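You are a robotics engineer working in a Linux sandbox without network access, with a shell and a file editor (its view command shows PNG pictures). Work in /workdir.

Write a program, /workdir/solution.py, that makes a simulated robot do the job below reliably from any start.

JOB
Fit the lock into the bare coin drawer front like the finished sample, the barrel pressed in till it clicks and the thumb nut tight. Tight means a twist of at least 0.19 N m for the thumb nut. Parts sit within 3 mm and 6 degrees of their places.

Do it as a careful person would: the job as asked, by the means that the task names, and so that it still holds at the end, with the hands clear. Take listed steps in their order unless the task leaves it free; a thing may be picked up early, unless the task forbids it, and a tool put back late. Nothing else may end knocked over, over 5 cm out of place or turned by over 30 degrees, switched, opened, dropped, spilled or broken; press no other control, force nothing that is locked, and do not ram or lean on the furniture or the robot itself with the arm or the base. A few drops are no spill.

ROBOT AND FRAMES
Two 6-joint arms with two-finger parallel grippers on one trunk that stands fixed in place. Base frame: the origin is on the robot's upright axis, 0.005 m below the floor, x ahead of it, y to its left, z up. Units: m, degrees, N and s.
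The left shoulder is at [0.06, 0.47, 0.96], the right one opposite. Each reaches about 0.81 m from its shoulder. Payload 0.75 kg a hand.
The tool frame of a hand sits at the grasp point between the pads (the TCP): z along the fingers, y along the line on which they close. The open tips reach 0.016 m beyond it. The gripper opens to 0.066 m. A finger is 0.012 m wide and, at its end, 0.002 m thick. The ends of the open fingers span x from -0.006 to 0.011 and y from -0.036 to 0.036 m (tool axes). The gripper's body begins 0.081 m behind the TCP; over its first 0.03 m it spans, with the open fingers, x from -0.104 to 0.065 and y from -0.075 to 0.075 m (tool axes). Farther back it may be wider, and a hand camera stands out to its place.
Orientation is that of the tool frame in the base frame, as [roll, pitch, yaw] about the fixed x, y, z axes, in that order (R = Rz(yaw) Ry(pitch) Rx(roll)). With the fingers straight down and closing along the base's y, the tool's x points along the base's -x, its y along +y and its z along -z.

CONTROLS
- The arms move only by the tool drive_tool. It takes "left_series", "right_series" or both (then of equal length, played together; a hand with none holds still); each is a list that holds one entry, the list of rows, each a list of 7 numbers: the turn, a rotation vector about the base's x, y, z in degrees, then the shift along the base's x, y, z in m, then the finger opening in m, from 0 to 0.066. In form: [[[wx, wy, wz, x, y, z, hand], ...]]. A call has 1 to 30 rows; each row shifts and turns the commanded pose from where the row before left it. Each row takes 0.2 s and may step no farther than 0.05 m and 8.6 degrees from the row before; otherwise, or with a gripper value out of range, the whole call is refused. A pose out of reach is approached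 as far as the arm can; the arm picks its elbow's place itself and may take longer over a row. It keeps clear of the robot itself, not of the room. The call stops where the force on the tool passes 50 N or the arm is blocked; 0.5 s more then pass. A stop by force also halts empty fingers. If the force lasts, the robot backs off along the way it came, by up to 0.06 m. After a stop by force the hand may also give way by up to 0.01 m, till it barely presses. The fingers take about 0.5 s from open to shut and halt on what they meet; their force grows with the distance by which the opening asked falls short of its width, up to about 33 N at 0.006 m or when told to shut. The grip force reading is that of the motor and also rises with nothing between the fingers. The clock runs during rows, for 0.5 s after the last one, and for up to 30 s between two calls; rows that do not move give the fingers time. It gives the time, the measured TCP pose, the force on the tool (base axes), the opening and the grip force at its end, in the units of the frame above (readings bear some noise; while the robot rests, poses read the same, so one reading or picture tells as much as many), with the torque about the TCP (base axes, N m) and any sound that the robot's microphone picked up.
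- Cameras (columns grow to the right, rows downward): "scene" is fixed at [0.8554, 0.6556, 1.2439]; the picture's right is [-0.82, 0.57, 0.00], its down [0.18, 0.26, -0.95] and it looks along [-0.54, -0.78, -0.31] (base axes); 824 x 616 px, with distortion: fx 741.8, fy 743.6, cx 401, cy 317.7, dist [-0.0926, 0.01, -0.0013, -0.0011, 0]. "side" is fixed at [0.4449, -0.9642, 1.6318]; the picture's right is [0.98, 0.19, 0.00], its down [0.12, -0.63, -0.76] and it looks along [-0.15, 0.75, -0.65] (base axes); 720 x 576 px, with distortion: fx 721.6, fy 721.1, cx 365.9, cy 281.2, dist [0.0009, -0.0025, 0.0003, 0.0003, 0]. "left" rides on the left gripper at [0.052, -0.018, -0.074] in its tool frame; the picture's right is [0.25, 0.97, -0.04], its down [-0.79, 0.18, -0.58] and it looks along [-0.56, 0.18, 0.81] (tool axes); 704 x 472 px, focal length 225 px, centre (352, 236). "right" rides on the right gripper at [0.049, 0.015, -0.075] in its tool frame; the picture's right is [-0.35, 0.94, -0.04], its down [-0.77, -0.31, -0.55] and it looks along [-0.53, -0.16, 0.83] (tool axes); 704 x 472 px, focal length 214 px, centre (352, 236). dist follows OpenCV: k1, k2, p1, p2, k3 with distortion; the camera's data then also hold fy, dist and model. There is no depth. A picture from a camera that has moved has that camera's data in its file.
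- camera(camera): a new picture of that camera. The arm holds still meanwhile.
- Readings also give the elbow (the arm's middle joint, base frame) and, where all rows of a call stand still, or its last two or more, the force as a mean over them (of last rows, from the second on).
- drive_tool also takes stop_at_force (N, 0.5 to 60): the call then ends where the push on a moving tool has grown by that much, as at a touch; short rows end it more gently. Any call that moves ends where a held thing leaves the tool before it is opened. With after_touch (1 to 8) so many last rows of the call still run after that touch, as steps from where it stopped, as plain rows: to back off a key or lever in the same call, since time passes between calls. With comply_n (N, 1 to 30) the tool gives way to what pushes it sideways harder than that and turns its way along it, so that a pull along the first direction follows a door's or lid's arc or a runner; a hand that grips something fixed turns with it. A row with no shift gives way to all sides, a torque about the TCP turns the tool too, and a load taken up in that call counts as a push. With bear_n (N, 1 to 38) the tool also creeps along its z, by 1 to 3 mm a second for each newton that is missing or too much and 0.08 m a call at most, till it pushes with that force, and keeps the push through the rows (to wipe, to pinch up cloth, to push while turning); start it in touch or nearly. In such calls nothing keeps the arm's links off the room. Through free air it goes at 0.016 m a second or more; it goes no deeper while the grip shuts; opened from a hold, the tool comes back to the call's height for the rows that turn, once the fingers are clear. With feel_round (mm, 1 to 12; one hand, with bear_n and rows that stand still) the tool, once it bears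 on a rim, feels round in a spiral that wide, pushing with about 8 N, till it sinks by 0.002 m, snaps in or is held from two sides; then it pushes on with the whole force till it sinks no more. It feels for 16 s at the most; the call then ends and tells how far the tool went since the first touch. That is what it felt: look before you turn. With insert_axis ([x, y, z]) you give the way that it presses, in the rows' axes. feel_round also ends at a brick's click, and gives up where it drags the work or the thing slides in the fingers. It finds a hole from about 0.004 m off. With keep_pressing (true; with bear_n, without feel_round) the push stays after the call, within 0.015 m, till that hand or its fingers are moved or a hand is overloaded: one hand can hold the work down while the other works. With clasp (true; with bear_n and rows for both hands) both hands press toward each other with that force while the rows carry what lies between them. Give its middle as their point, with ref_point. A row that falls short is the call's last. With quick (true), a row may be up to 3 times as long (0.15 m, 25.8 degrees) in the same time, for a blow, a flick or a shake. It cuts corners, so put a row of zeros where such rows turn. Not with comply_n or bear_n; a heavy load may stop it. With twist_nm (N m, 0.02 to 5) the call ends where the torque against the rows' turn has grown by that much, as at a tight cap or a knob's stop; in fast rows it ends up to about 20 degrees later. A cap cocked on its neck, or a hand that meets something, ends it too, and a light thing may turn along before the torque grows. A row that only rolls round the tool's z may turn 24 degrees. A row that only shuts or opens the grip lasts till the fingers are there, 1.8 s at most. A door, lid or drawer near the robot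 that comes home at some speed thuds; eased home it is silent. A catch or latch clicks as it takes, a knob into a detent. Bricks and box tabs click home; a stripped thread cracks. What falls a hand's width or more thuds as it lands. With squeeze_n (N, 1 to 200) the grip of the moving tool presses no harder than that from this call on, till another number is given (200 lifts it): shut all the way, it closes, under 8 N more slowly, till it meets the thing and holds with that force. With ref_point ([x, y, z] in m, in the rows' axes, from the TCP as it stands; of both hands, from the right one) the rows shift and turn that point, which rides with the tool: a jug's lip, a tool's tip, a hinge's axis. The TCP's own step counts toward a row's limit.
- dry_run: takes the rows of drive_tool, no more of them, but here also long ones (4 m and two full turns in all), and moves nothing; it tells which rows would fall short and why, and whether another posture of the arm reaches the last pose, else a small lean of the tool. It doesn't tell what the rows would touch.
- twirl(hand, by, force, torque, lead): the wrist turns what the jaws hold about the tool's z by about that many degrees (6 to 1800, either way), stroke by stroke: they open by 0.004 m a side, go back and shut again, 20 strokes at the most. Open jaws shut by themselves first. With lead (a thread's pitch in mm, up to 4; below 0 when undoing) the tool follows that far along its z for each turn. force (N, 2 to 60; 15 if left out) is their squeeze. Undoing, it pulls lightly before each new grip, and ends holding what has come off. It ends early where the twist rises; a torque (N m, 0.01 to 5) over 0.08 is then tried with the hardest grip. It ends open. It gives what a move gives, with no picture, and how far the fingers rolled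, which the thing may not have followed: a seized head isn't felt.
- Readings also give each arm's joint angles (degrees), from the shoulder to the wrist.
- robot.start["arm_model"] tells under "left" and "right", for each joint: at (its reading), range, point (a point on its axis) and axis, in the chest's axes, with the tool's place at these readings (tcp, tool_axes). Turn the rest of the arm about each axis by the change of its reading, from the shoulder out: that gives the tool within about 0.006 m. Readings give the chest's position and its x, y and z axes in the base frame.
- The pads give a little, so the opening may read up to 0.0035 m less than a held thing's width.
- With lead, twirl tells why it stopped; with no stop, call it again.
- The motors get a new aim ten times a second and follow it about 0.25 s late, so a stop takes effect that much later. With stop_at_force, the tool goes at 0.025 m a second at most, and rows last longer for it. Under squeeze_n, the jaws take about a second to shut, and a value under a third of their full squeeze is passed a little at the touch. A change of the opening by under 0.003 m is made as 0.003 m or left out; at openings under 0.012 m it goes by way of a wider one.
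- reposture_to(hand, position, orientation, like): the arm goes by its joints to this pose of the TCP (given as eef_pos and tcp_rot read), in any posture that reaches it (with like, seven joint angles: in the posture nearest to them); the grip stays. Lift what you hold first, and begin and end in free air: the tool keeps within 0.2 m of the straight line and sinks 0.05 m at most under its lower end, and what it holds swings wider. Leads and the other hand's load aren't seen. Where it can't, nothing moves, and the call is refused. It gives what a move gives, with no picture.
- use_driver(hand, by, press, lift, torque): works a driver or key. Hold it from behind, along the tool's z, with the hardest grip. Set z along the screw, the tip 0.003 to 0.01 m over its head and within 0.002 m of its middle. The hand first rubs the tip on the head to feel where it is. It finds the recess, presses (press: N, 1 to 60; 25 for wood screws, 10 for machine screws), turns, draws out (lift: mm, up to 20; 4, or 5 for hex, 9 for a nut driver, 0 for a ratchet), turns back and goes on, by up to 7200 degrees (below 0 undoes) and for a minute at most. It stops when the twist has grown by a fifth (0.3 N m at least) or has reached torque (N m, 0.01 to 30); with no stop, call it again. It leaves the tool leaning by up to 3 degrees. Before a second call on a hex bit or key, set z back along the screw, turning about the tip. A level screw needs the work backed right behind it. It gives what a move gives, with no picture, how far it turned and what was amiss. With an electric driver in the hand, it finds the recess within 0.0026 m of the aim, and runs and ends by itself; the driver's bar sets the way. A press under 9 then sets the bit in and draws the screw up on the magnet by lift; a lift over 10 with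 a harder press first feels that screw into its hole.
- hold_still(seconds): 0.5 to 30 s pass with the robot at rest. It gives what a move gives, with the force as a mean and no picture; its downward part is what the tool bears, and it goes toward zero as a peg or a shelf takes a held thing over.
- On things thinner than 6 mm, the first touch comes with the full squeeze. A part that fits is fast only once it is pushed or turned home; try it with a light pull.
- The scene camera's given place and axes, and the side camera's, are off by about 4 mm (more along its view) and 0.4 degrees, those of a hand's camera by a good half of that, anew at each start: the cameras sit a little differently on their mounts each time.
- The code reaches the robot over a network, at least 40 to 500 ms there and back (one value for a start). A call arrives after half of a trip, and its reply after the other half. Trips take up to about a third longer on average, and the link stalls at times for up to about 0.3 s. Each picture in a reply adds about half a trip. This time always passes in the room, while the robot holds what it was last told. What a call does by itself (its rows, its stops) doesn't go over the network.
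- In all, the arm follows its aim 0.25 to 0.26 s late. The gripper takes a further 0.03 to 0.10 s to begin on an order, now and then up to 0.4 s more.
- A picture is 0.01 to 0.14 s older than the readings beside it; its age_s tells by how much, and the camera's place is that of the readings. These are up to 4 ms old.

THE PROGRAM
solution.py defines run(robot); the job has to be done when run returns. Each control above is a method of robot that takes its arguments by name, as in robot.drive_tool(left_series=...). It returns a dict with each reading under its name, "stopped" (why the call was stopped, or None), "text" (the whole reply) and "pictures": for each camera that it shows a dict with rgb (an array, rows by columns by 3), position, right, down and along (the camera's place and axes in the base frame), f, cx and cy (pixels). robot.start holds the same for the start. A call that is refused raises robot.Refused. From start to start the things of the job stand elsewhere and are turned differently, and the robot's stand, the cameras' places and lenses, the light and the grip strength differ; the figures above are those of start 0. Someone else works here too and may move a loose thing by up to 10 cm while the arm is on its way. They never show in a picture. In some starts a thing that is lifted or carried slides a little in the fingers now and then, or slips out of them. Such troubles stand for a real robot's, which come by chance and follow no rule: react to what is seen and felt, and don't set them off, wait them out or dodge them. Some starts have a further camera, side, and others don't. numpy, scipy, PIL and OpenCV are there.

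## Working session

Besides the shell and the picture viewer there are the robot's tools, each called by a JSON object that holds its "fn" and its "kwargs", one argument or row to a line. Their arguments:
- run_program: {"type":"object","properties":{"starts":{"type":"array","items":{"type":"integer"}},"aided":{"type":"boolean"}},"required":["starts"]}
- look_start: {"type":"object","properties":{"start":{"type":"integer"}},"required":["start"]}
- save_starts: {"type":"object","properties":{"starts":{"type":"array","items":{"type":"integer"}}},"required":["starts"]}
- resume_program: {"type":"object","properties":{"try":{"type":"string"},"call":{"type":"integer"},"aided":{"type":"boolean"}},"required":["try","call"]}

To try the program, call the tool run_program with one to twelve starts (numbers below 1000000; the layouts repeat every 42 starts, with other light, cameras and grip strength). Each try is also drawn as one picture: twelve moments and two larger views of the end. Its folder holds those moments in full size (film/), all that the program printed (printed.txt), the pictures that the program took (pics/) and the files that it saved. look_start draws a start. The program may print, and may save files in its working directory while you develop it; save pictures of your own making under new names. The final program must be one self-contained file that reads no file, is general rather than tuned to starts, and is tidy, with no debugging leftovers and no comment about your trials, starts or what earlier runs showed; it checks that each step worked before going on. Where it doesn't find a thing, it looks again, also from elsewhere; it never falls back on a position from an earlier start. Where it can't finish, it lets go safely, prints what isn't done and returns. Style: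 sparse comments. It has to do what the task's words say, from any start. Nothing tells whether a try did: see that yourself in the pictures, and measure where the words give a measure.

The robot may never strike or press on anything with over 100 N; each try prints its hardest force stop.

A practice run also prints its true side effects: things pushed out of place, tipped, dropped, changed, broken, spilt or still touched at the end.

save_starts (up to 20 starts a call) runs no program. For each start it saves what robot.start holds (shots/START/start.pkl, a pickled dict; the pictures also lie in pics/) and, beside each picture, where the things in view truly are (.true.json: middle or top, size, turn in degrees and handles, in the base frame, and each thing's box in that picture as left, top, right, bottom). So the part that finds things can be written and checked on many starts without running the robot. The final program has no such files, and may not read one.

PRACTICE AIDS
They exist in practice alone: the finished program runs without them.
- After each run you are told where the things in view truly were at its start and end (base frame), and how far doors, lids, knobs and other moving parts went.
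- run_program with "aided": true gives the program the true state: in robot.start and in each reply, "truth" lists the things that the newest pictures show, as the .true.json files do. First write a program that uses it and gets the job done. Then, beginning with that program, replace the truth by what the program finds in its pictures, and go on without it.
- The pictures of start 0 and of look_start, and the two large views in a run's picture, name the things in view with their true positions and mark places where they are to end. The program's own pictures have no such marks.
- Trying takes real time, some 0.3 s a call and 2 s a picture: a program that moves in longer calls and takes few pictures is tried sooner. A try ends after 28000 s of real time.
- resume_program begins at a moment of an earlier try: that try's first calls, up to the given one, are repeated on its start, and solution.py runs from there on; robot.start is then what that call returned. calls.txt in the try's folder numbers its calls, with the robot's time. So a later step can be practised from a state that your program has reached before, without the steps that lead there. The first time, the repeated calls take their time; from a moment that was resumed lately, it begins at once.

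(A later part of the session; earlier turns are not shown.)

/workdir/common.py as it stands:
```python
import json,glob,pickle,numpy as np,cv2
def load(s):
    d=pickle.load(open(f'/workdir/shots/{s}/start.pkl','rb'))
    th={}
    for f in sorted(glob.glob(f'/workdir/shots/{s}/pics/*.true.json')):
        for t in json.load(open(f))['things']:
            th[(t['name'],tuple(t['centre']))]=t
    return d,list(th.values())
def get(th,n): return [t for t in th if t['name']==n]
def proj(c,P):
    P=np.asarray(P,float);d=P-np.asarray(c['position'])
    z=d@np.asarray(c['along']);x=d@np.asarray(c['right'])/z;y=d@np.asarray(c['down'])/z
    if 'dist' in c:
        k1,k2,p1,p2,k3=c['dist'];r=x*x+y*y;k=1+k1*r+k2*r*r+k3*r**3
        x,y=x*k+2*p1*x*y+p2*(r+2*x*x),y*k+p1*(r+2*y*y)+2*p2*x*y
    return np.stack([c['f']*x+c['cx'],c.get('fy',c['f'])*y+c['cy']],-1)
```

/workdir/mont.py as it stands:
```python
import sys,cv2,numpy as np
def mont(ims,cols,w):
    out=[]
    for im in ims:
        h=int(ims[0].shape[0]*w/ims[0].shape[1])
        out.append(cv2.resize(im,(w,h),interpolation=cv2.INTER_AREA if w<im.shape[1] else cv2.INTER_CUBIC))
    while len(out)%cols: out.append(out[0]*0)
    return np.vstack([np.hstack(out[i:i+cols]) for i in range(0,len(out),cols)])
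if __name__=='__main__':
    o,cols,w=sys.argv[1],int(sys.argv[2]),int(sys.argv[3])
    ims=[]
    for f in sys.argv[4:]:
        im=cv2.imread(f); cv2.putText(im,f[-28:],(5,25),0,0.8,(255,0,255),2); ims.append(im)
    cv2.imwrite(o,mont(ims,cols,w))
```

```bash
cd /workdir; cat > solution.py <<'E'
import numpy as np, pickle, os, time, sys
from scipy.spatial.transform import Rotation as Ro
def run(robot):
    print(os.getcwd(), os.path.exists('/workdir/common.py'), sys.version, os.cpu_count())
    log=[]
    st={'r':robot.start}
    def pose(h,r=None):
        r=r or st['r']
        return np.array(r[h+'_eef_pos']),Ro.from_euler('xyz',r[h+'_tcp_rot'],degrees=True)
    def drive(h,rows,**k):
        r=robot.drive_tool(**{h+'_series':[[list(map(float,x)) for x in rows]]},**k);st['r']=r
        print(r['clock'],r[h+'_eef_pos'],r[h+'_tcp_rot'],r[h+'_contact_force'],r[h+'_width'],r[h+'_joint angles'],r['stopped'],list(r['pictures']))
        return r
    def go(h,p,R,w=0.066):
        p0,R0=pose(h);dw=(R*R0.inv()).as_rotvec(degrees=True);dp=p-p0
        n=int(max(np.linalg.norm(dw)/8,np.linalg.norm(dp)/0.03))+1
        print('goal',np.round(p,4))
        return drive(h,[[*(dw/n),*(dp/n),w]]*n+[[0]*6+[w]]*2)
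    def pic(c):
        r=robot.camera(camera=c);log.append(r);return r
    def ori(yaw,tilt=0,az=0):
        return Ro.from_rotvec(np.radians(tilt)*np.array([np.sin(np.radians(az)),-np.cos(np.radians(az)),0]))*Ro.from_euler('xyz',[180,0,180+yaw],degrees=True)
    T={t['name']:t for t in robot.start['truth']}
    print(T['bare coin drawer front'])
    for i in range(3): r=drive('left',[[0]*6+[0.066]]*2)
    print(r['text']); print(r.keys())
    for i in range(6): drive('left',[[0,0,0,0.001,0,0,0.066]])
    for i in range(6): drive('left',[[0,0,0,0,0,0.001,0.066]])
    for i in range(6): drive('left',[[0,0,0,0,0,-0.001,0.066]])
    c=np.array(T['bare coin drawer front']['centre'])
    r=robot.dry_run(left_series=[[[0,0,0,0.1,0,0,0.066]]*6]);print(r)
    for name in ['bare coin drawer front','lock sample']:
        c=np.array(T[name]['centre']);c[2]=T[name]['foot_top_z'][1]
        for yaw,dz in [(0,0.12),(0,0.045),(-45,0.045),(-90,0.045),(-135,0.045),(-180,0.045),(-90,0.08)]:
            go('left',c+[0,0,dz],ori(yaw));r=pic('left')
    print(r['text']);print(r.keys())
    for name in ['lock barrel','lock cam','thumb nut','locking bar']:
        c=np.array(T[name]['centre']);c[2]=T['lock barrel']['foot_top_z'][1]
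        for yaw,dz in [(0,0.08),(0,0.04),(90,0.04)]:
            go('right',c+[0,0,dz],ori(yaw,10,45));r=pic('right')
    pickle.dump(log,open('log.pkl','wb'))
E
```

```text
(no output)
```

{"fn": "run_program", "kwargs": {
  "starts": [19],
  "aided": true
}}

```text
start 19: the program ran to its end; ended at 94 s after 74 calls; force stops 0; side effects: none; picture: runs/004_start19/film.png
truly, at the start (base frame, m): bare coin drawer front middle [0.407, 0.121, 0.862], turned -97.0 degrees; locking bar middle [0.38, -0.125, 0.868], turned 115.0 degrees; locking bar middle [0.431, -0.123, 0.868], turned 139.0 degrees; lock cam middle [0.397, -0.246, 0.867], turned 78.0 degrees; lock barrel middle [0.445, -0.176, 0.877], turned 139.0 degrees; thumb nut middle [0.349, -0.155, 0.864], turned 98.0 degrees; green parts tray middle [0.398, -0.161, 0.859], turned -94.0 degrees; lock sample middle [0.433, 0.341, 0.882], turned -96.0 degrees; laundry token middle [0.575, -0.12, 0.858], turned 86.0 degrees; laundry token middle [0.58, -0.067, 0.858], turned 91.0 degrees; laundry token middle [0.588, -0.094, 0.858], turned -128.0 degrees; dollar coin middle [0.597, -0.034, 0.858], turned 106.0 degrees; laundry token middle [0.613, -0.132, 0.858], turned -59.0 degrees; quarter coin middle [0.612, -0.067, 0.858], turned 121.0 degrees; coin tray middle [0.623, -0.07, 0.86], turned 75.0 degrees; laundry token middle [0.612, -0.005, 0.858], turned 163.0 degrees
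truly, at the end (base frame, m): bare coin drawer front middle [0.407, 0.121, 0.862], turned -97.0 degrees; locking bar middle [0.38, -0.125, 0.868], turned 115.0 degrees; locking bar middle [0.431, -0.123, 0.868], turned 139.0 degrees; lock cam middle [0.397, -0.246, 0.867], turned 78.0 degrees; lock barrel middle [0.406, -0.198, 0.877], turned 139.0 degrees; thumb nut middle [0.349, -0.155, 0.864], turned 98.0 degrees; green parts tray middle [0.398, -0.161, 0.859], turned -94.0 degrees; lock sample middle [0.433, 0.341, 0.882], turned -96.0 degrees; laundry token middle [0.575, -0.12, 0.858], turned 86.0 degrees; laundry token middle [0.58, -0.067, 0.858], turned 91.0 degrees; laundry token middle [0.588, -0.094, 0.858], turned -128.0 degrees; laundry token middle [0.613, -0.132, 0.858], turned -59.0 degrees; dollar coin middle [0.597, -0.034, 0.858], turned 106.0 degrees; quarter coin middle [0.612, -0.067, 0.858], turned 121.0 degrees; coin tray middle [0.623, -0.07, 0.86], turned 75.0 degrees; dollar coin middle [0.629, -0.09, 0.858], turned -96.0 degrees
8, -26.4] None []
goal [0.433 0.341 0.956]
48.7 [0.432, 0.341, 0.9551] [-179.3, 0.4, 90.4] [-5.9, 1.9, -0.1] 0.066 [18.8, 9.8, 0.0, 97.8, 0.6, 72.9, -71.0] None []
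goal [0.433 0.341 0.956]
51.3 [0.4336, 0.3407, 0.9549] [-179.8, 0.8, 44.6] [-6.0, 1.7, -0.5] 0.066 [18.8, 10.0, 0.0, 97.5, 0.6, 73.0, -116.8] None []
goal [0.433 0.341 0.956]
53.9 [0.4337, 0.3415, 0.9559] [179.4, 0.9, 0.0] [-5.2, 1.5, -1.9] 0.066 [18.6, 10.0, 0.0, 97.3, 0.9, 73.2, -161.8] None []
goal [0.433 0.341 0.991]
57.7 [0.4325, 0.3425, 0.9826] [-178.7, -1.8, 89.9] [2.8, -1.2, -4.5] 0.066 [19.6, 9.3, 0.0, 93.1, -1.3, 79.4, -70.3] None []
taken
dict_keys(['stopped', 'text', 'taken', 'truth', 'pictures'])
goal [ 0.445 -0.176  0.978]
60.5 [0.4417, -0.1777, 0.9753] [172.6, 6.8, 179.3] [-4.0, -2.9, 1.1] 0.066 [36.7, 18.5, 0.0, 81.8, 1.9, 69.9, 36.4] None []
goal [ 0.445 -0.176  0.938]
62.2 [0.4467, -0.174, 0.9428] [172.4, 7.3, 179.6] [0.3, 0.1, 2.8] 0.066 [36.7, 20.7, 0.0, 84.8, 1.9, 64.1, 35.9] None []
goal [ 0.445 -0.176  0.938]
66.0 [0.4446, -0.177, 0.9382] [-173.7, 7.1, -89.6] [-1.1, -1.2, 1.0] 0.066 [36.5, 21.0, 0.0, 85.1, 2.2, 64.7, -54.4] None []
goal [ 0.397 -0.246  0.978]
69.8 [0.3985, -0.246, 0.9712] [174.3, 6.3, -179.7] [6.9, 5.3, -0.9] 0.066 [32.8, 5.7, 0.0, 100.5, 1.6, 65.5, 31.6] None []
goal [ 0.397 -0.246  0.938]
71.6 [0.3976, -0.2457, 0.9474] [172.6, 7.9, 179.2] [1.8, 1.2, 2.9] 0.066 [32.7, 5.7, 0.0, 105.6, 2.2, 58.1, 31.9] None []
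goal [ 0.397 -0.246  0.938]
75.4 [0.3945, -0.2474, 0.9346] [-174.1, 7.2, -89.7] [-4.0, -2.7, 0.0] 0.066 [32.2, 7.0, 0.0, 106.3, 3.4, 57.9, -59.4] None []
goal [ 0.349 -0.155  0.978]
79.1 [0.3497, -0.1582, 0.9769] [174.4, 6.8, 179.5] [-4.8, -5.6, -2.4] 0.066 [47.7, 8.8, 0.0, 95.4, -1.4, 67.2, 48.2] None []
goal [ 0.349 -0.155  0.938]
80.9 [0.3506, -0.1528, 0.9434] [172.6, 7.3, 179.5] [1.3, 0.6, 3.1] 0.066 [47.7, 10.4, 0.0, 99.9, -0.6, 59.3, 48.0] None []
goal [ 0.349 -0.155  0.938]
84.7 [0.348, -0.154, 0.9358] [-173.7, 7.1, -89.7] [1.1, 2.3, 3.0] 0.066 [47.6, 11.0, 0.0, 100.6, 0.1, 59.0, -42.4] None []
goal [ 0.431 -0.123  0.978]
88.5 [0.4305, -0.1246, 0.9736] [173.9, 6.4, 179.9] [-5.4, -5.8, -0.8] 0.066 [43.0, 24.4, 0.0, 72.7, 0.1, 74.0, 42.6] None []
goal [ 0.431 -0.123  0.938]
90.2 [0.4324, -0.1226, 0.9422] [172.8, 7.5, 179.4] [1.1, 0.7, 3.1] 0.066 [43.0, 25.1, 0.0, 78.0, 0.1, 66.6, 43.0] None []
goal [ 0.431 -0.123  0.938]
94.0 [0.4288, -0.1217, 0.9347] [-174.3, 6.9, -89.7] [-1.6, -1.1, 1.1] 0.066 [42.9, 26.0, 0.0, 77.8, 1.3, 67.3, -47.5] None []
```

```bash
cd /workdir; ls runs runs/004_start19 runs/004_start19/pics | head -30; head -c 6500 runs/004_start19/printed.txt; head -5 runs/004_start19/calls.txt
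```

```text
runs:
004_start19

runs/004_start19:
calls.txt
film
film.png
log.pkl
pics
printed.txt
solution.py

runs/004_start19/pics:
000_left.json
000_left.png
000_right.json
000_right.png
000_scene.json
000_scene.png
000_side.json
000_side.png
028_left.json
028_left.png
030_left.json
030_left.png
032_left.json
032_left.png
035_left.json
035_left.png
037_left.json
/workdir/runs/004_start19 True 3.13.15 (main, Aug  5 2026, 12:25:43) [GCC 15.3.0] 2
{'name': 'bare coin drawer front', 'centre': [0.407, 0.121, 0.862], 'size': [0.132, 0.098, 0.018], 'yaw': -97.0, 'tilt': 0, 'foot_top_z': [0.853, 0.871]}
1.1 [0.2638, 0.119, 1.1048] [179.3, -0.4, 179.8] [-1.3, 2.8, -1.5] 0.066 [59.9, 10.9, 0.0, 67.3, 0.0, 102.6, 59.6] None []
2.1 [0.2638, 0.119, 1.1048] [179.3, -0.4, 179.8] [-1.1, 2.7, -2.5] 0.066 [59.9, 10.9, 0.0, 67.3, 0.0, 102.6, 59.6] None []
3.2 [0.2638, 0.119, 1.1048] [179.3, -0.4, 179.8] [-1.6, 3.1, -2.0] 0.066 [59.9, 10.9, 0.0, 67.3, 0.0, 102.6, 59.6] None []
clock: 3.2
left_eef_pos: [0.2638, 0.119, 1.1048]
left_tcp_rot: [179.3, -0.4, 179.8]
left_contact_force: [-1.6, 3.1, -2.0]
left_mean force: [-1.88, 3.29, -2.39]
left_moment: [-0.1, 0.1, -0.02]
left_width: 0.066
left_gripper_force: 0.0
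left_joint angles: [59.9, 10.9, 0.0, 67.3, 0.0, 102.6, 59.6]
left_elbow: [0.1181, 0.3698, 1.2429]
right_eef_pos: [0.2655, -0.1118, 1.0638]
right_tcp_rot: [-179.2, -0.6, -179.7]
right_contact_force: [0.0, 0.1, -0.9]
right_mean force: [-0.38, -0.58, -0.68]
right_moment: [0.08, -0.14, 0.0]
right_width: 0.066
right_gripper_force: 0.2
right_joint angles: [60.1, 11.3, 0.0, 74.7, 0.2, 95.0, 59.8]
right_elbow: [0.1179, -0.3691, 1.2428]
left joints allow a turn about the tool's z of: [230.0, -110.0]
chest position: [-0.0001, -0.0001, 0.9599]
chest axes: [[1.0, 0.0, 0.0], [0.0, 1.0, 0.0], [0.0, 0.0, 1.0]]
dict_keys(['stopped', 'text', 'clock', 'left_eef_pos', 'left_tcp_rot', 'left_contact_force', 'left_mean force', 'left_moment', 'left_width', 'left_gripper_force', 'left_joint angles', 'left_elbow', 'right_eef_pos', 'right_tcp_rot', 'right_contact_force', 'right_mean force', 'right_moment', 'right_width', 'right_gripper_force', 'right_joint angles', 'right_elbow', "left joints allow a turn about the tool's z of", 'chest position', 'chest axes', 'truth', 'pictures'])
4.1 [0.2638, 0.119, 1.1048] [179.3, -0.4, 179.8] [0.6, -0.5, 0.4] 0.066 [59.9, 10.9, 0.0, 67.3, 0.0, 102.6, 59.6] None []
5.0 [0.2638, 0.119, 1.1048] [179.3, -0.4, 179.7] [-2.8, 3.5, -2.7] 0.066 [59.9, 10.9, 0.0, 67.3, 0.0, 102.6, 59.6] None []
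5.9 [0.264, 0.1188, 1.1052] [179.3, -0.4, 179.7] [-4.1, 6.5, -5.1] 0.066 [59.8, 10.9, 0.0, 67.3, 0.0, 102.6, 59.5] None []
6.8 [0.2654, 0.1187, 1.1064] [179.5, -0.3, 179.7] [-4.2, 7.3, -5.8] 0.066 [59.7, 11.0, 0.0, 66.8, 0.0, 102.8, 59.3] None []
7.7 [0.2664, 0.1193, 1.1064] [179.5, -0.3, 179.7] [-3.7, 6.0, -5.0] 0.066 [59.5, 11.0, 0.0, 66.8, 0.0, 102.8, 59.2] None []
8.6 [0.2676, 0.1189, 1.1067] [179.5, -0.3, 179.7] [-5.7, 7.3, -5.9] 0.066 [59.4, 11.2, 0.0, 66.5, 0.0, 102.9, 59.1] None []
9.5 [0.2676, 0.1189, 1.1068] [179.5, -0.3, 179.7] [-4.0, 5.2, -3.9] 0.066 [59.4, 11.2, 0.0, 66.5, 0.0, 102.9, 59.1] None []
10.4 [0.2673, 0.1195, 1.1083] [179.4, -0.3, 179.7] [-4.5, 7.6, -6.3] 0.066 [59.4, 11.2, 0.0, 66.2, 0.0, 103.3, 59.1] None []
11.3 [0.2674, 0.1197, 1.1098] [179.5, -0.3, 179.7] [-4.6, 7.1, -5.4] 0.066 [59.4, 11.3, 0.0, 65.9, 0.0, 103.5, 59.0] None []
12.2 [0.2677, 0.119, 1.1111] [179.5, -0.3, 179.7] [-5.2, 8.5, -5.0] 0.066 [59.4, 11.5, 0.0, 65.3, 0.0, 103.8, 59.0] None []
13.1 [0.2677, 0.1191, 1.1111] [179.5, -0.3, 179.7] [-3.3, 6.1, -4.3] 0.066 [59.4, 11.5, 0.0, 65.3, 0.0, 103.9, 59.0] None []
13.9 [0.2676, 0.1194, 1.1117] [179.4, -0.4, 179.7] [-5.0, 7.4, -5.6] 0.066 [59.4, 11.5, 0.0, 65.2, 0.0, 104.1, 59.0] None []
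14.8 [0.268, 0.1189, 1.112] [179.5, -0.3, 179.7] [-2.4, 2.1, -1.0] 0.066 [59.3, 11.6, 0.0, 65.0, 0.0, 104.1, 59.0] None []
15.7 [0.268, 0.1189, 1.112] [179.5, -0.3, 179.7] [-1.2, 3.2, 0.1] 0.066 [59.3, 11.6, 0.0, 65.0, 0.0, 104.1, 59.0] None []
16.6 [0.2684, 0.1184, 1.111] [179.5, -0.3, 179.7] [1.2, -2.8, 4.6] 0.066 [59.3, 11.6, 0.0, 65.2, 0.0, 103.8, 59.0] None []
17.5 [0.2684, 0.1184, 1.111] [179.5, -0.3, 179.7] [1.4, -2.9, 3.9] 0.066 [59.3, 11.6, 0.0, 65.2, 0.0, 103.8, 59.0] None []
18.4 [0.2688, 0.1187, 1.1079] [179.4, -0.4, 179.7] [2.0, -4.6, 4.9] 0.066 [59.3, 11.6, 0.0, 65.8, 0.0, 103.4, 58.9] None []
19.3 [0.269, 0.1184, 1.1061] [179.3, -0.4, 179.7] [1.7, -4.3, 4.2] 0.066 [59.3, 11.6, 0.0, 66.2, 0.0, 103.1, 58.9] None []
{'stopped': None, 'text': 'left hand would fall short: row 2, 3, 4, 5, 6 (row 2: joint 5 at its end (1 is at the shoulder); short by 0.057 m and 0.0 degrees; no clear posture reaches the last pose from here)', 'left hand would fall short': 'row 2, 3, 4, 5, 6 (row 2: joint 5 at its end (1 is at the shoulder); short by 0.057 m and 0.0 degrees; no clear posture reaches the last pose from here)', 'truth': [{'name': 'bare coin drawer front', 'centre': [0.407, 0.121, 0.862], 'size': [0.132, 0.098, 0.018], 'yaw': -97.0, 'tilt': 0, 'foot_top_z': [0.853, 0.871]}, {'name': 'locking bar', 'centre': [0.38, -0.125, 0.868], 'size': [0.081, 0.013, 0.022], 'yaw': 115.0, 'tilt': 0, 'foot_top_z': [0.857, 0.878]}, {'name': 'locking bar', 'centre': [0.431, -0.123, 0.868], 'size': [0.081, 0.013, 0.022], 'yaw': 139.0, 'tilt': 0, 'foot_top_z': [0.857, 0.878]}, {'name': 'lock cam', 'centre': [0.397, -0.246, 0.867], 'size': [0.023, 0.077, 0.006], 'yaw': 78.0, 'tilt': 0, 'foot_top_z': [0.864, 0.87]}, {'name': 'lock barrel', 'centre': [0.445, -0.176, 0.877], 'size': [0.021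, 0.021, 0.042], 'yaw': 139.0, 'tilt': 0, 'foot_top_z': [0.857, 0.898]}, {'name': 'thumb nut', 'centre': [0.349, -0.155, 0.864], 'size': [0.028, 0.028, 0.015], 'yaw': 98.0, 'tilt': 0, 'foot_top_z': [0.857, 0.871]}, {'name': 'green parts tray', 'centre': [0.398, -0.161, 0.859], 'size': [0.242, 0.161, 0.013], 'yaw': -94.0, 'tilt': 0, 'foot_top_z': [0.853, 0.866]}, {'name': 'lock sample', 'centre': [0.433, 0.341, 0.882], 'size': [0.167, 0.146, 0.058], 'yaw': -96.0, 'tilt': 0, 'foot_top_z': [0.853, 0.911]}, {'name': 'laundry token', 'centre': [0.575, -0.12, 0.858], 'size': [0.025, 0.025, 0.002], 'yaw': 86.0, 'tilt': 0, 'foot_top_z': [0.857, 0.859]}, {'name': 'laundry token', 'centre': [0.58, -0.067, 0.858], 'size': [0.025, 0.025, 0.002], 'yaw': 91.0, 'tilt': 0, 'foot_top_z': [0.857, 0.859]}, {'name': 'laundry token', 'centre': [0.588, -0.094, 0.858], 'size': [0.025, 0.025, 0.002], 'yaw': -128.0, 'tilt': 0, 'foot_top_z': [0.857, 0.859]}, {'name': 'dollar coin', 'centre': [0.597, -0.034, 0.858], 'size': [0.026, 0.026, 0.002], 'yaw': 106.0, 'tilt': 0, 'foot_top_z': [0.857, 0.859]}, {'name': 'laundry token', 'centre': [0.613, -0.132, 0.858], 'size': [0.025, 0.025, 0.002], 'yaw': -59.0, 'tilt': 0, 'foot_top_z': [0.857, 0.859]}, {'name': 'quarter coin', 'centre': [0.612, -0.067, 0.858], 1 1.1 s drive_tool
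2 2.1 s drive_tool
3 3.2 s drive_tool
4 4.1 s drive_tool
5 5.0 s drive_tool
```

```bash
cd /workdir; grep -A1 '^goal' runs/004_start19/printed.txt | grep -v '^--' | head -20; cd runs/004_start19/pics; ls *.png | tr '\n' ' '; python3 ../../../mont.py /workdir/tmp/c.png 3 640 028_left.png 030_left.png 035_left.png 039_left.png 04[57]_left.png 05[89]_right.png 06[0-5]_right.png
```

```text
goal [0.407 0.121 0.991]
21.8 [0.4022, 0.1213, 0.9912] [-179.9, -0.1, -179.9] [-3.4, 4.0, -0.3] 0.066 [45.5, 26.8, 0.0, 65.1, 0.2, 88.1, 45.6] None []
goal [0.407 0.121 0.916]
23.8 [0.4074, 0.1197, 0.9194] [-179.4, 0.4, -180.0] [0.3, -0.3, 3.7] 0.066 [45.2, 29.6, 0.0, 74.4, 0.2, 75.4, 45.1] None []
goal [0.407 0.121 0.916]
26.3 [0.4086, 0.1242, 0.9106] [-179.7, -0.9, 135.1] [-2.0, 1.9, 1.3] 0.066 [44.7, 30.7, 0.0, 74.3, 0.3, 75.9, -0.4] None []
goal [0.407 0.121 0.916]
28.9 [0.4078, 0.1229, 0.9104] [-179.0, -0.1, 89.9] [0.5, -0.1, -0.1] 0.066 [44.7, 30.7, 0.0, 74.3, 0.7, 75.8, -45.6] None []
goal [0.407 0.121 0.916]
31.5 [0.4072, 0.1218, 0.9121] [-179.2, 1.1, 45.3] [3.7, -3.3, -1.7] 0.066 [44.7, 30.7, 0.0, 74.0, 1.0, 76.1, -90.3] None []
goal [0.407 0.121 0.916]
34.1 [0.4069, 0.1207, 0.9168] [179.8, 1.5, -0.2] [-2.1, 2.1, -3.1] 0.066 [44.7, 30.7, 0.0, 73.1, 1.2, 77.2, -135.8] None []
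goal [0.407 0.121 0.951]
37.8 [0.4075, 0.1204, 0.9516] [179.8, -2.6, 90.0] [-1.1, 1.7, -3.9] 0.066 [46.0, 30.0, 0.0, 67.5, -2.0, 84.3, -43.8] None []
goal [0.433 0.341 1.031]
41.6 [0.4361, 0.338, 1.0352] [177.8, -0.3, 179.7] [7.9, -3.0, -0.1] 0.066 [20.3, 8.3, 0.0, 84.3, -1.9, 88.5, 20.0] None []
goal [0.433 0.341 0.956]
43.6 [0.4297, 0.3419, 0.9636] [-179.8, 0.6, -179.9] [2.5, -1.7, 1.8] 0.066 [19.1, 8.1, 0.0, 98.3, 0.0, 72.9, 19.2] None []
goal [0.433 0.341 0.956]
46.2 [0.4309, 0.3414, 0.9556] [-179.3, -0.1, 135.0] [-3.7, 1.4, 0.6] 0.066 [18.8, 9.4, 0.0, 98.2, 0.6, 72.8, -26.4] None []
000_left.png 000_right.png 000_scene.png 000_side.png 028_left.png 030_left.png 032_left.png 035_left.png 037_left.png 040_left.png 042_left.png 045_left.png 047_left.png 049_left.png 052_left.png 054_left.png 057_left.png 059_left.png 062_right.png 064_right.png 067_right.png 069_right.png 072_right.png 074_right.png 077_right.png 079_right.png 082_right.png 084_right.png 087_right.png 089_right.png [ WARN:0@0.034] global loadsave.cpp:275 findDecoder imread_('039_left.png'): can't open/read file: check file path/integrity
[ WARN:0@0.050] global loadsave.cpp:275 findDecoder imread_('05[89]_right.png'): can't open/read file: check file path/integrity
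Traceback (most recent call last):
  File "/workdir/runs/004_start19/pics/../../../mont.py", line 14, in <module>
    cv2.imwrite(o,mont(ims,cols,w))
                  ~~~~^^^^^^^^^^^^
  File "/workdir/runs/004_start19/pics/../../../mont.py", line 6, in mont
    out.append(cv2.resize(im,(w,h),interpolation=cv2.INTER_AREA if w<im.shape[1] else cv2.INTER_CUBIC))
                                                                     ^^^^^^^^
AttributeError: 'NoneType' object has no attribute 'shape'
```

View /workdir/tmp/c.png

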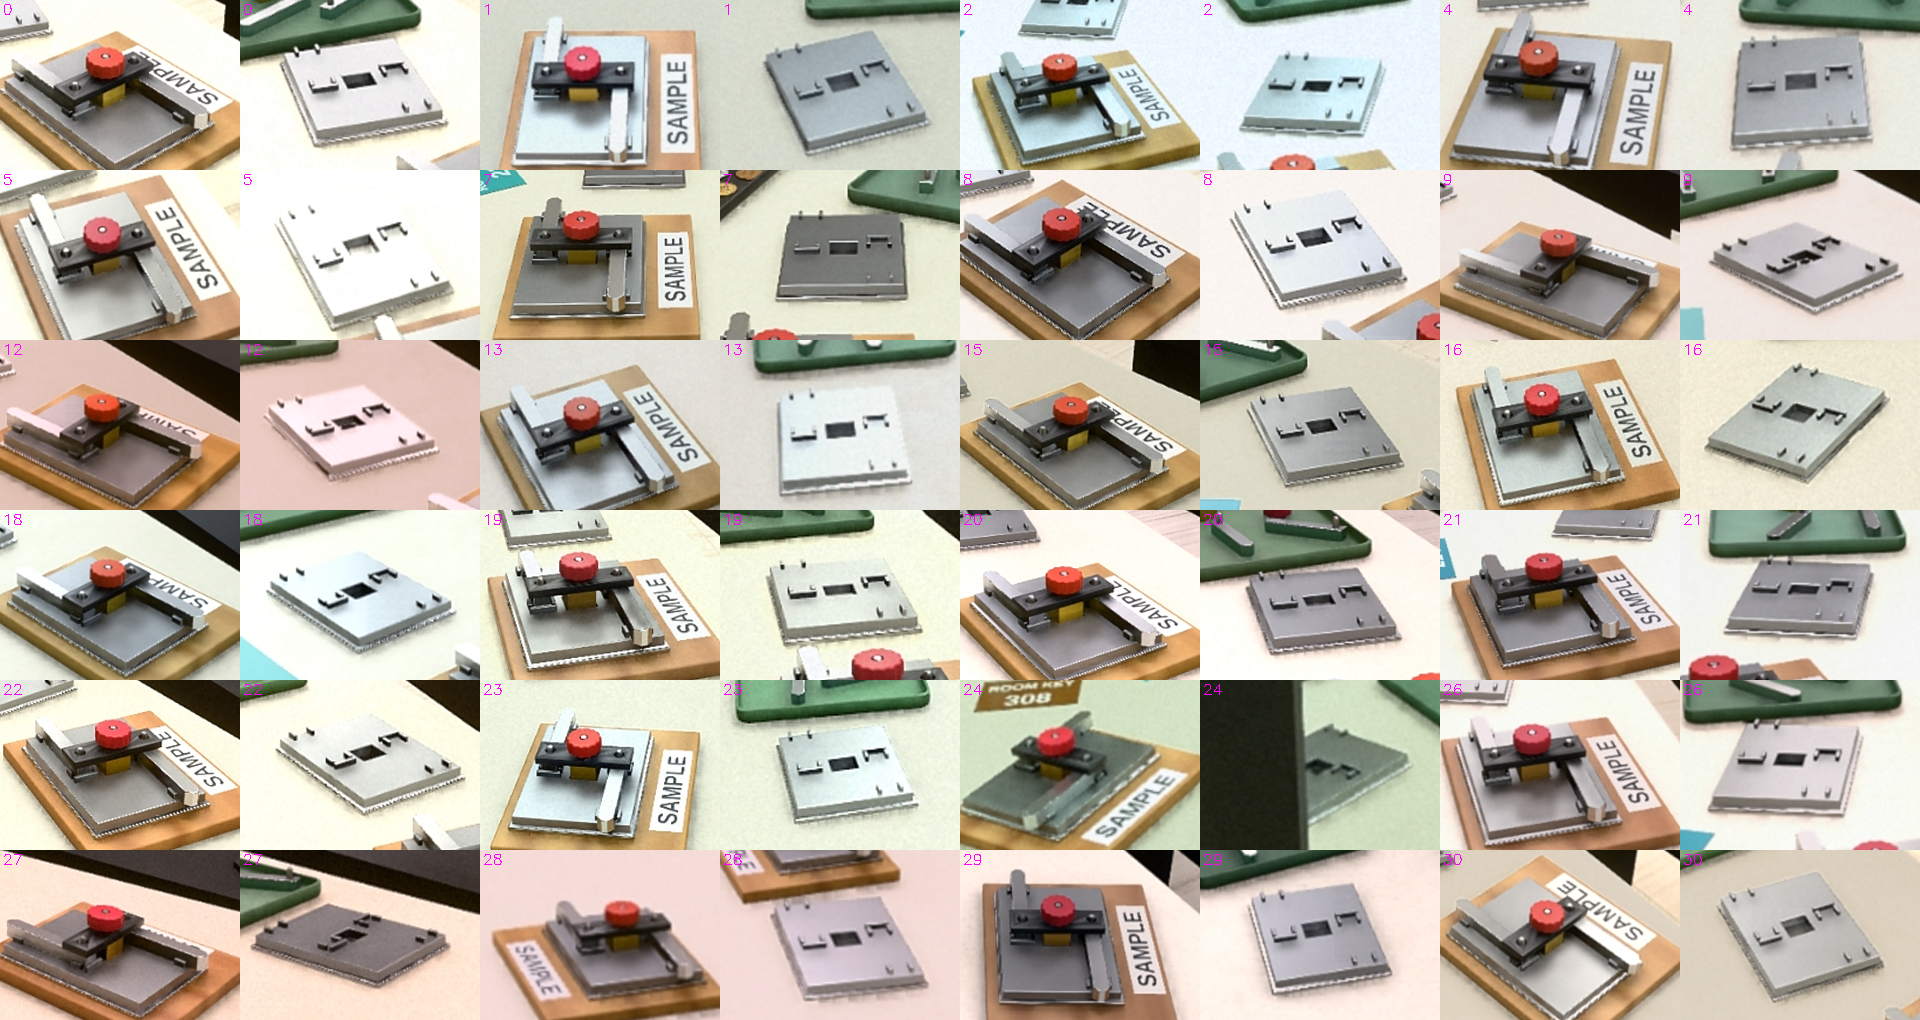

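```bash
cd /workdir/runs/004_start19/pics; python3 ../../../mont.py /workdir/tmp/c.png 3 640 028_left.png 030_left.png 035_left.png 040_left.png 047_left.png 052_left.png 062_right.png 072_right.png 087_right.png
```

```text
(no output)
```

View /workdir/tmp/c.png

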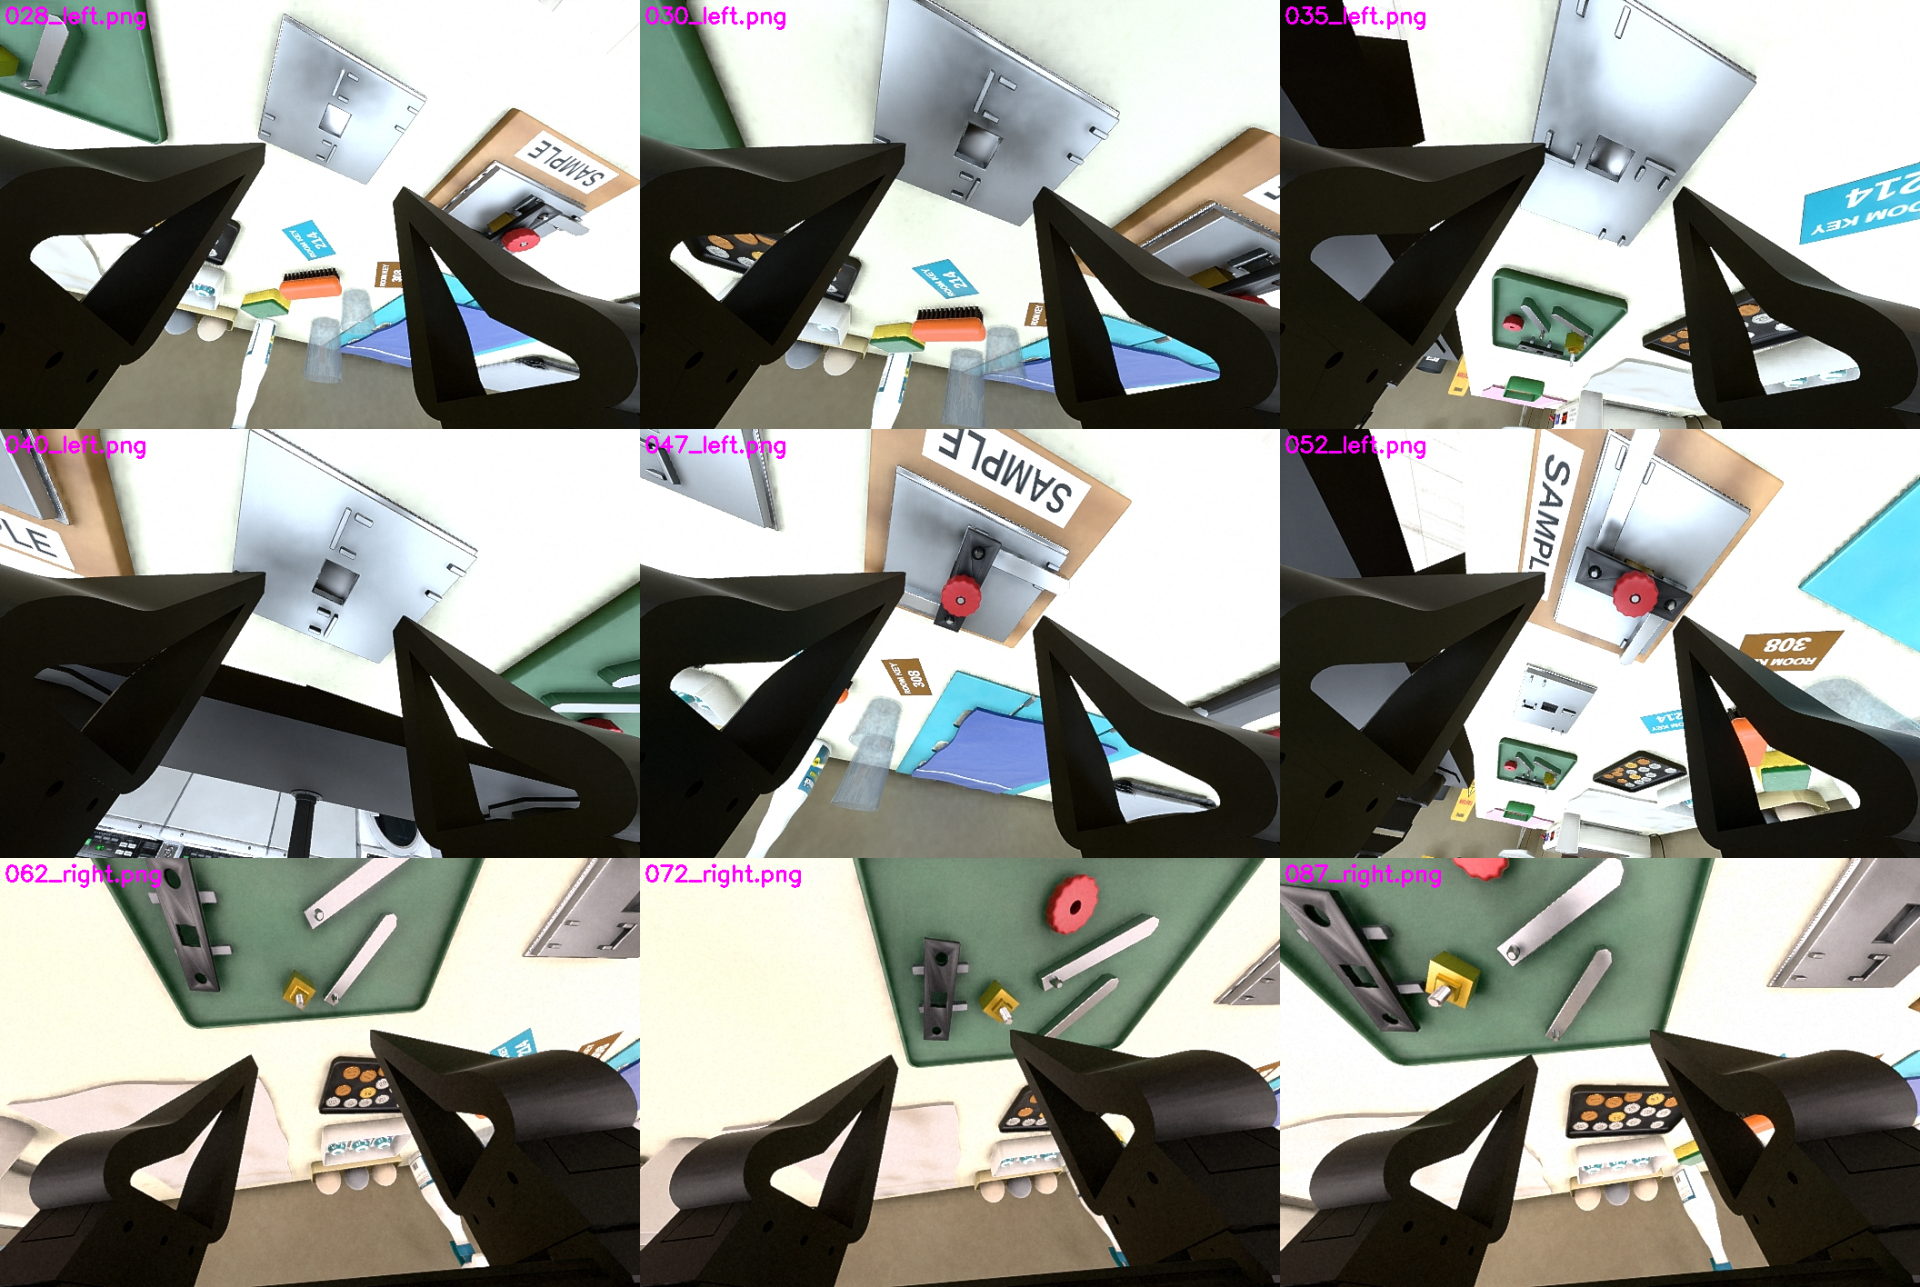

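```bash
cd /workdir; cat > zoom.py <<'E'
import sys,cv2,numpy as np
def zoom(f,x0,y0,w,h,s,grid=20):
    im=cv2.imread(f) if isinstance(f,str) else f
    M=np.array([[s,0,-s*x0],[0,s,-s*y0]],float)
    o=cv2.warpAffine(im,M,(int(w*s),int(h*s)),flags=cv2.INTER_CUBIC)
    for x in range((x0//grid+1)*grid,x0+w,grid):
        cv2.line(o,(int((x-x0)*s),0),(int((x-x0)*s),8),(255,0,255));cv2.putText(o,str(x),(int((x-x0)*s)+2,12),0,.35,(255,0,255))
    for y in range((y0//grid+1)*grid,y0+h,grid):
        cv2.line(o,(0,int((y-y0)*s)),(8,int((y-y0)*s)),(255,0,255));cv2.putText(o,str(y),(9,int((y-y0)*s)+4),0,.35,(255,0,255))
    return o
E
python3 -c "
from zoom import *
p='runs/004_start19/pics/'
cv2.imwrite('tmp/c.png',np.hstack([zoom(p+'030_left.png',250,0,290,260,3.3),zoom(p+'074_right.png',260,0,290,260,3.3)]))
"
```

```text
(no output)
```

View /workdir/tmp/c.png

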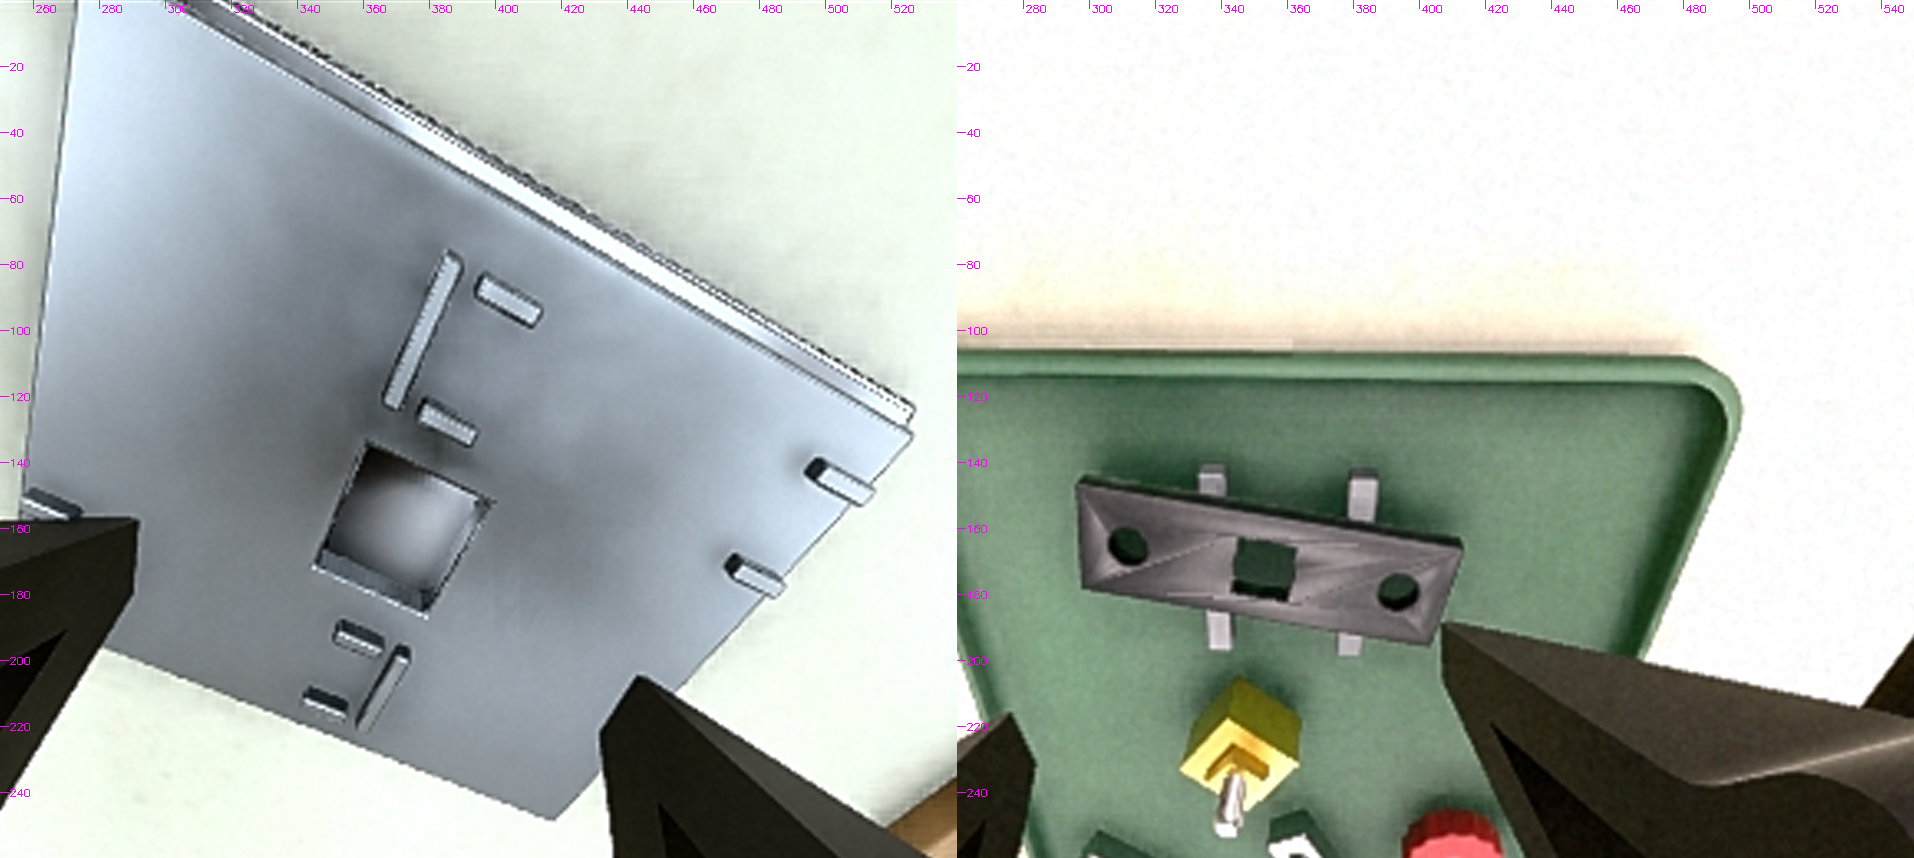

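```bash
cd /workdir; python3 -c "
from zoom import *
from common import *
from scipy.spatial.transform import Rotation as Ro
g=lambda im:(255*(im/255.)**0.5).astype(np.uint8)
o=[]
for s,h,c in [(0,'left','scene'),(4,'left','scene'),(9,'left','scene')]:
    d,_=load(s);cam=d['pictures'][c];R=Ro.from_euler('xyz',d[h+'_tcp_rot'],degrees=True).as_matrix();p=np.array(d[h+'_eef_pos'])
    u=proj(cam,p).astype(int)
    o.append(zoom(g(cam['rgb'][...,::-1]),u[0]-100,u[1]-160,200,200,3))
d,_=load(1);a=[zoom(g(d['pictures'][h]['rgb'][...,::-1]),0,120,704,352,900/704,50) for h in ('left','right')]
cv2.imwrite('tmp/c.png',np.vstack([np.hstack(o),np.hstack(a)]))
np.set_printoptions(precision=3,suppress=True)
for h in ('left','right'):
  A=[]
  for s in range(46):
    d,_=load(s);cam=d['pictures'][h];R=Ro.from_euler('xyz',d[h+'_tcp_rot'],degrees=True).as_matrix();p=np.array(d[h+'_eef_pos'])
    A.append(np.r_[R.T@(cam['position']-p),R.T@cam['along'],cam['f']])
  print(np.min(A,0),np.max(A,0))
"
```

```text
[  0.043  -0.019  -0.076  -0.642   0.075   0.755 195.2  ] [  0.057  -0.008  -0.07   -0.507   0.22    0.851 246.1  ]
[  0.041   0.007  -0.074  -0.653  -0.229   0.749 195.3  ] [  0.055   0.02   -0.067  -0.5    -0.074   0.849 246.2  ]
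```

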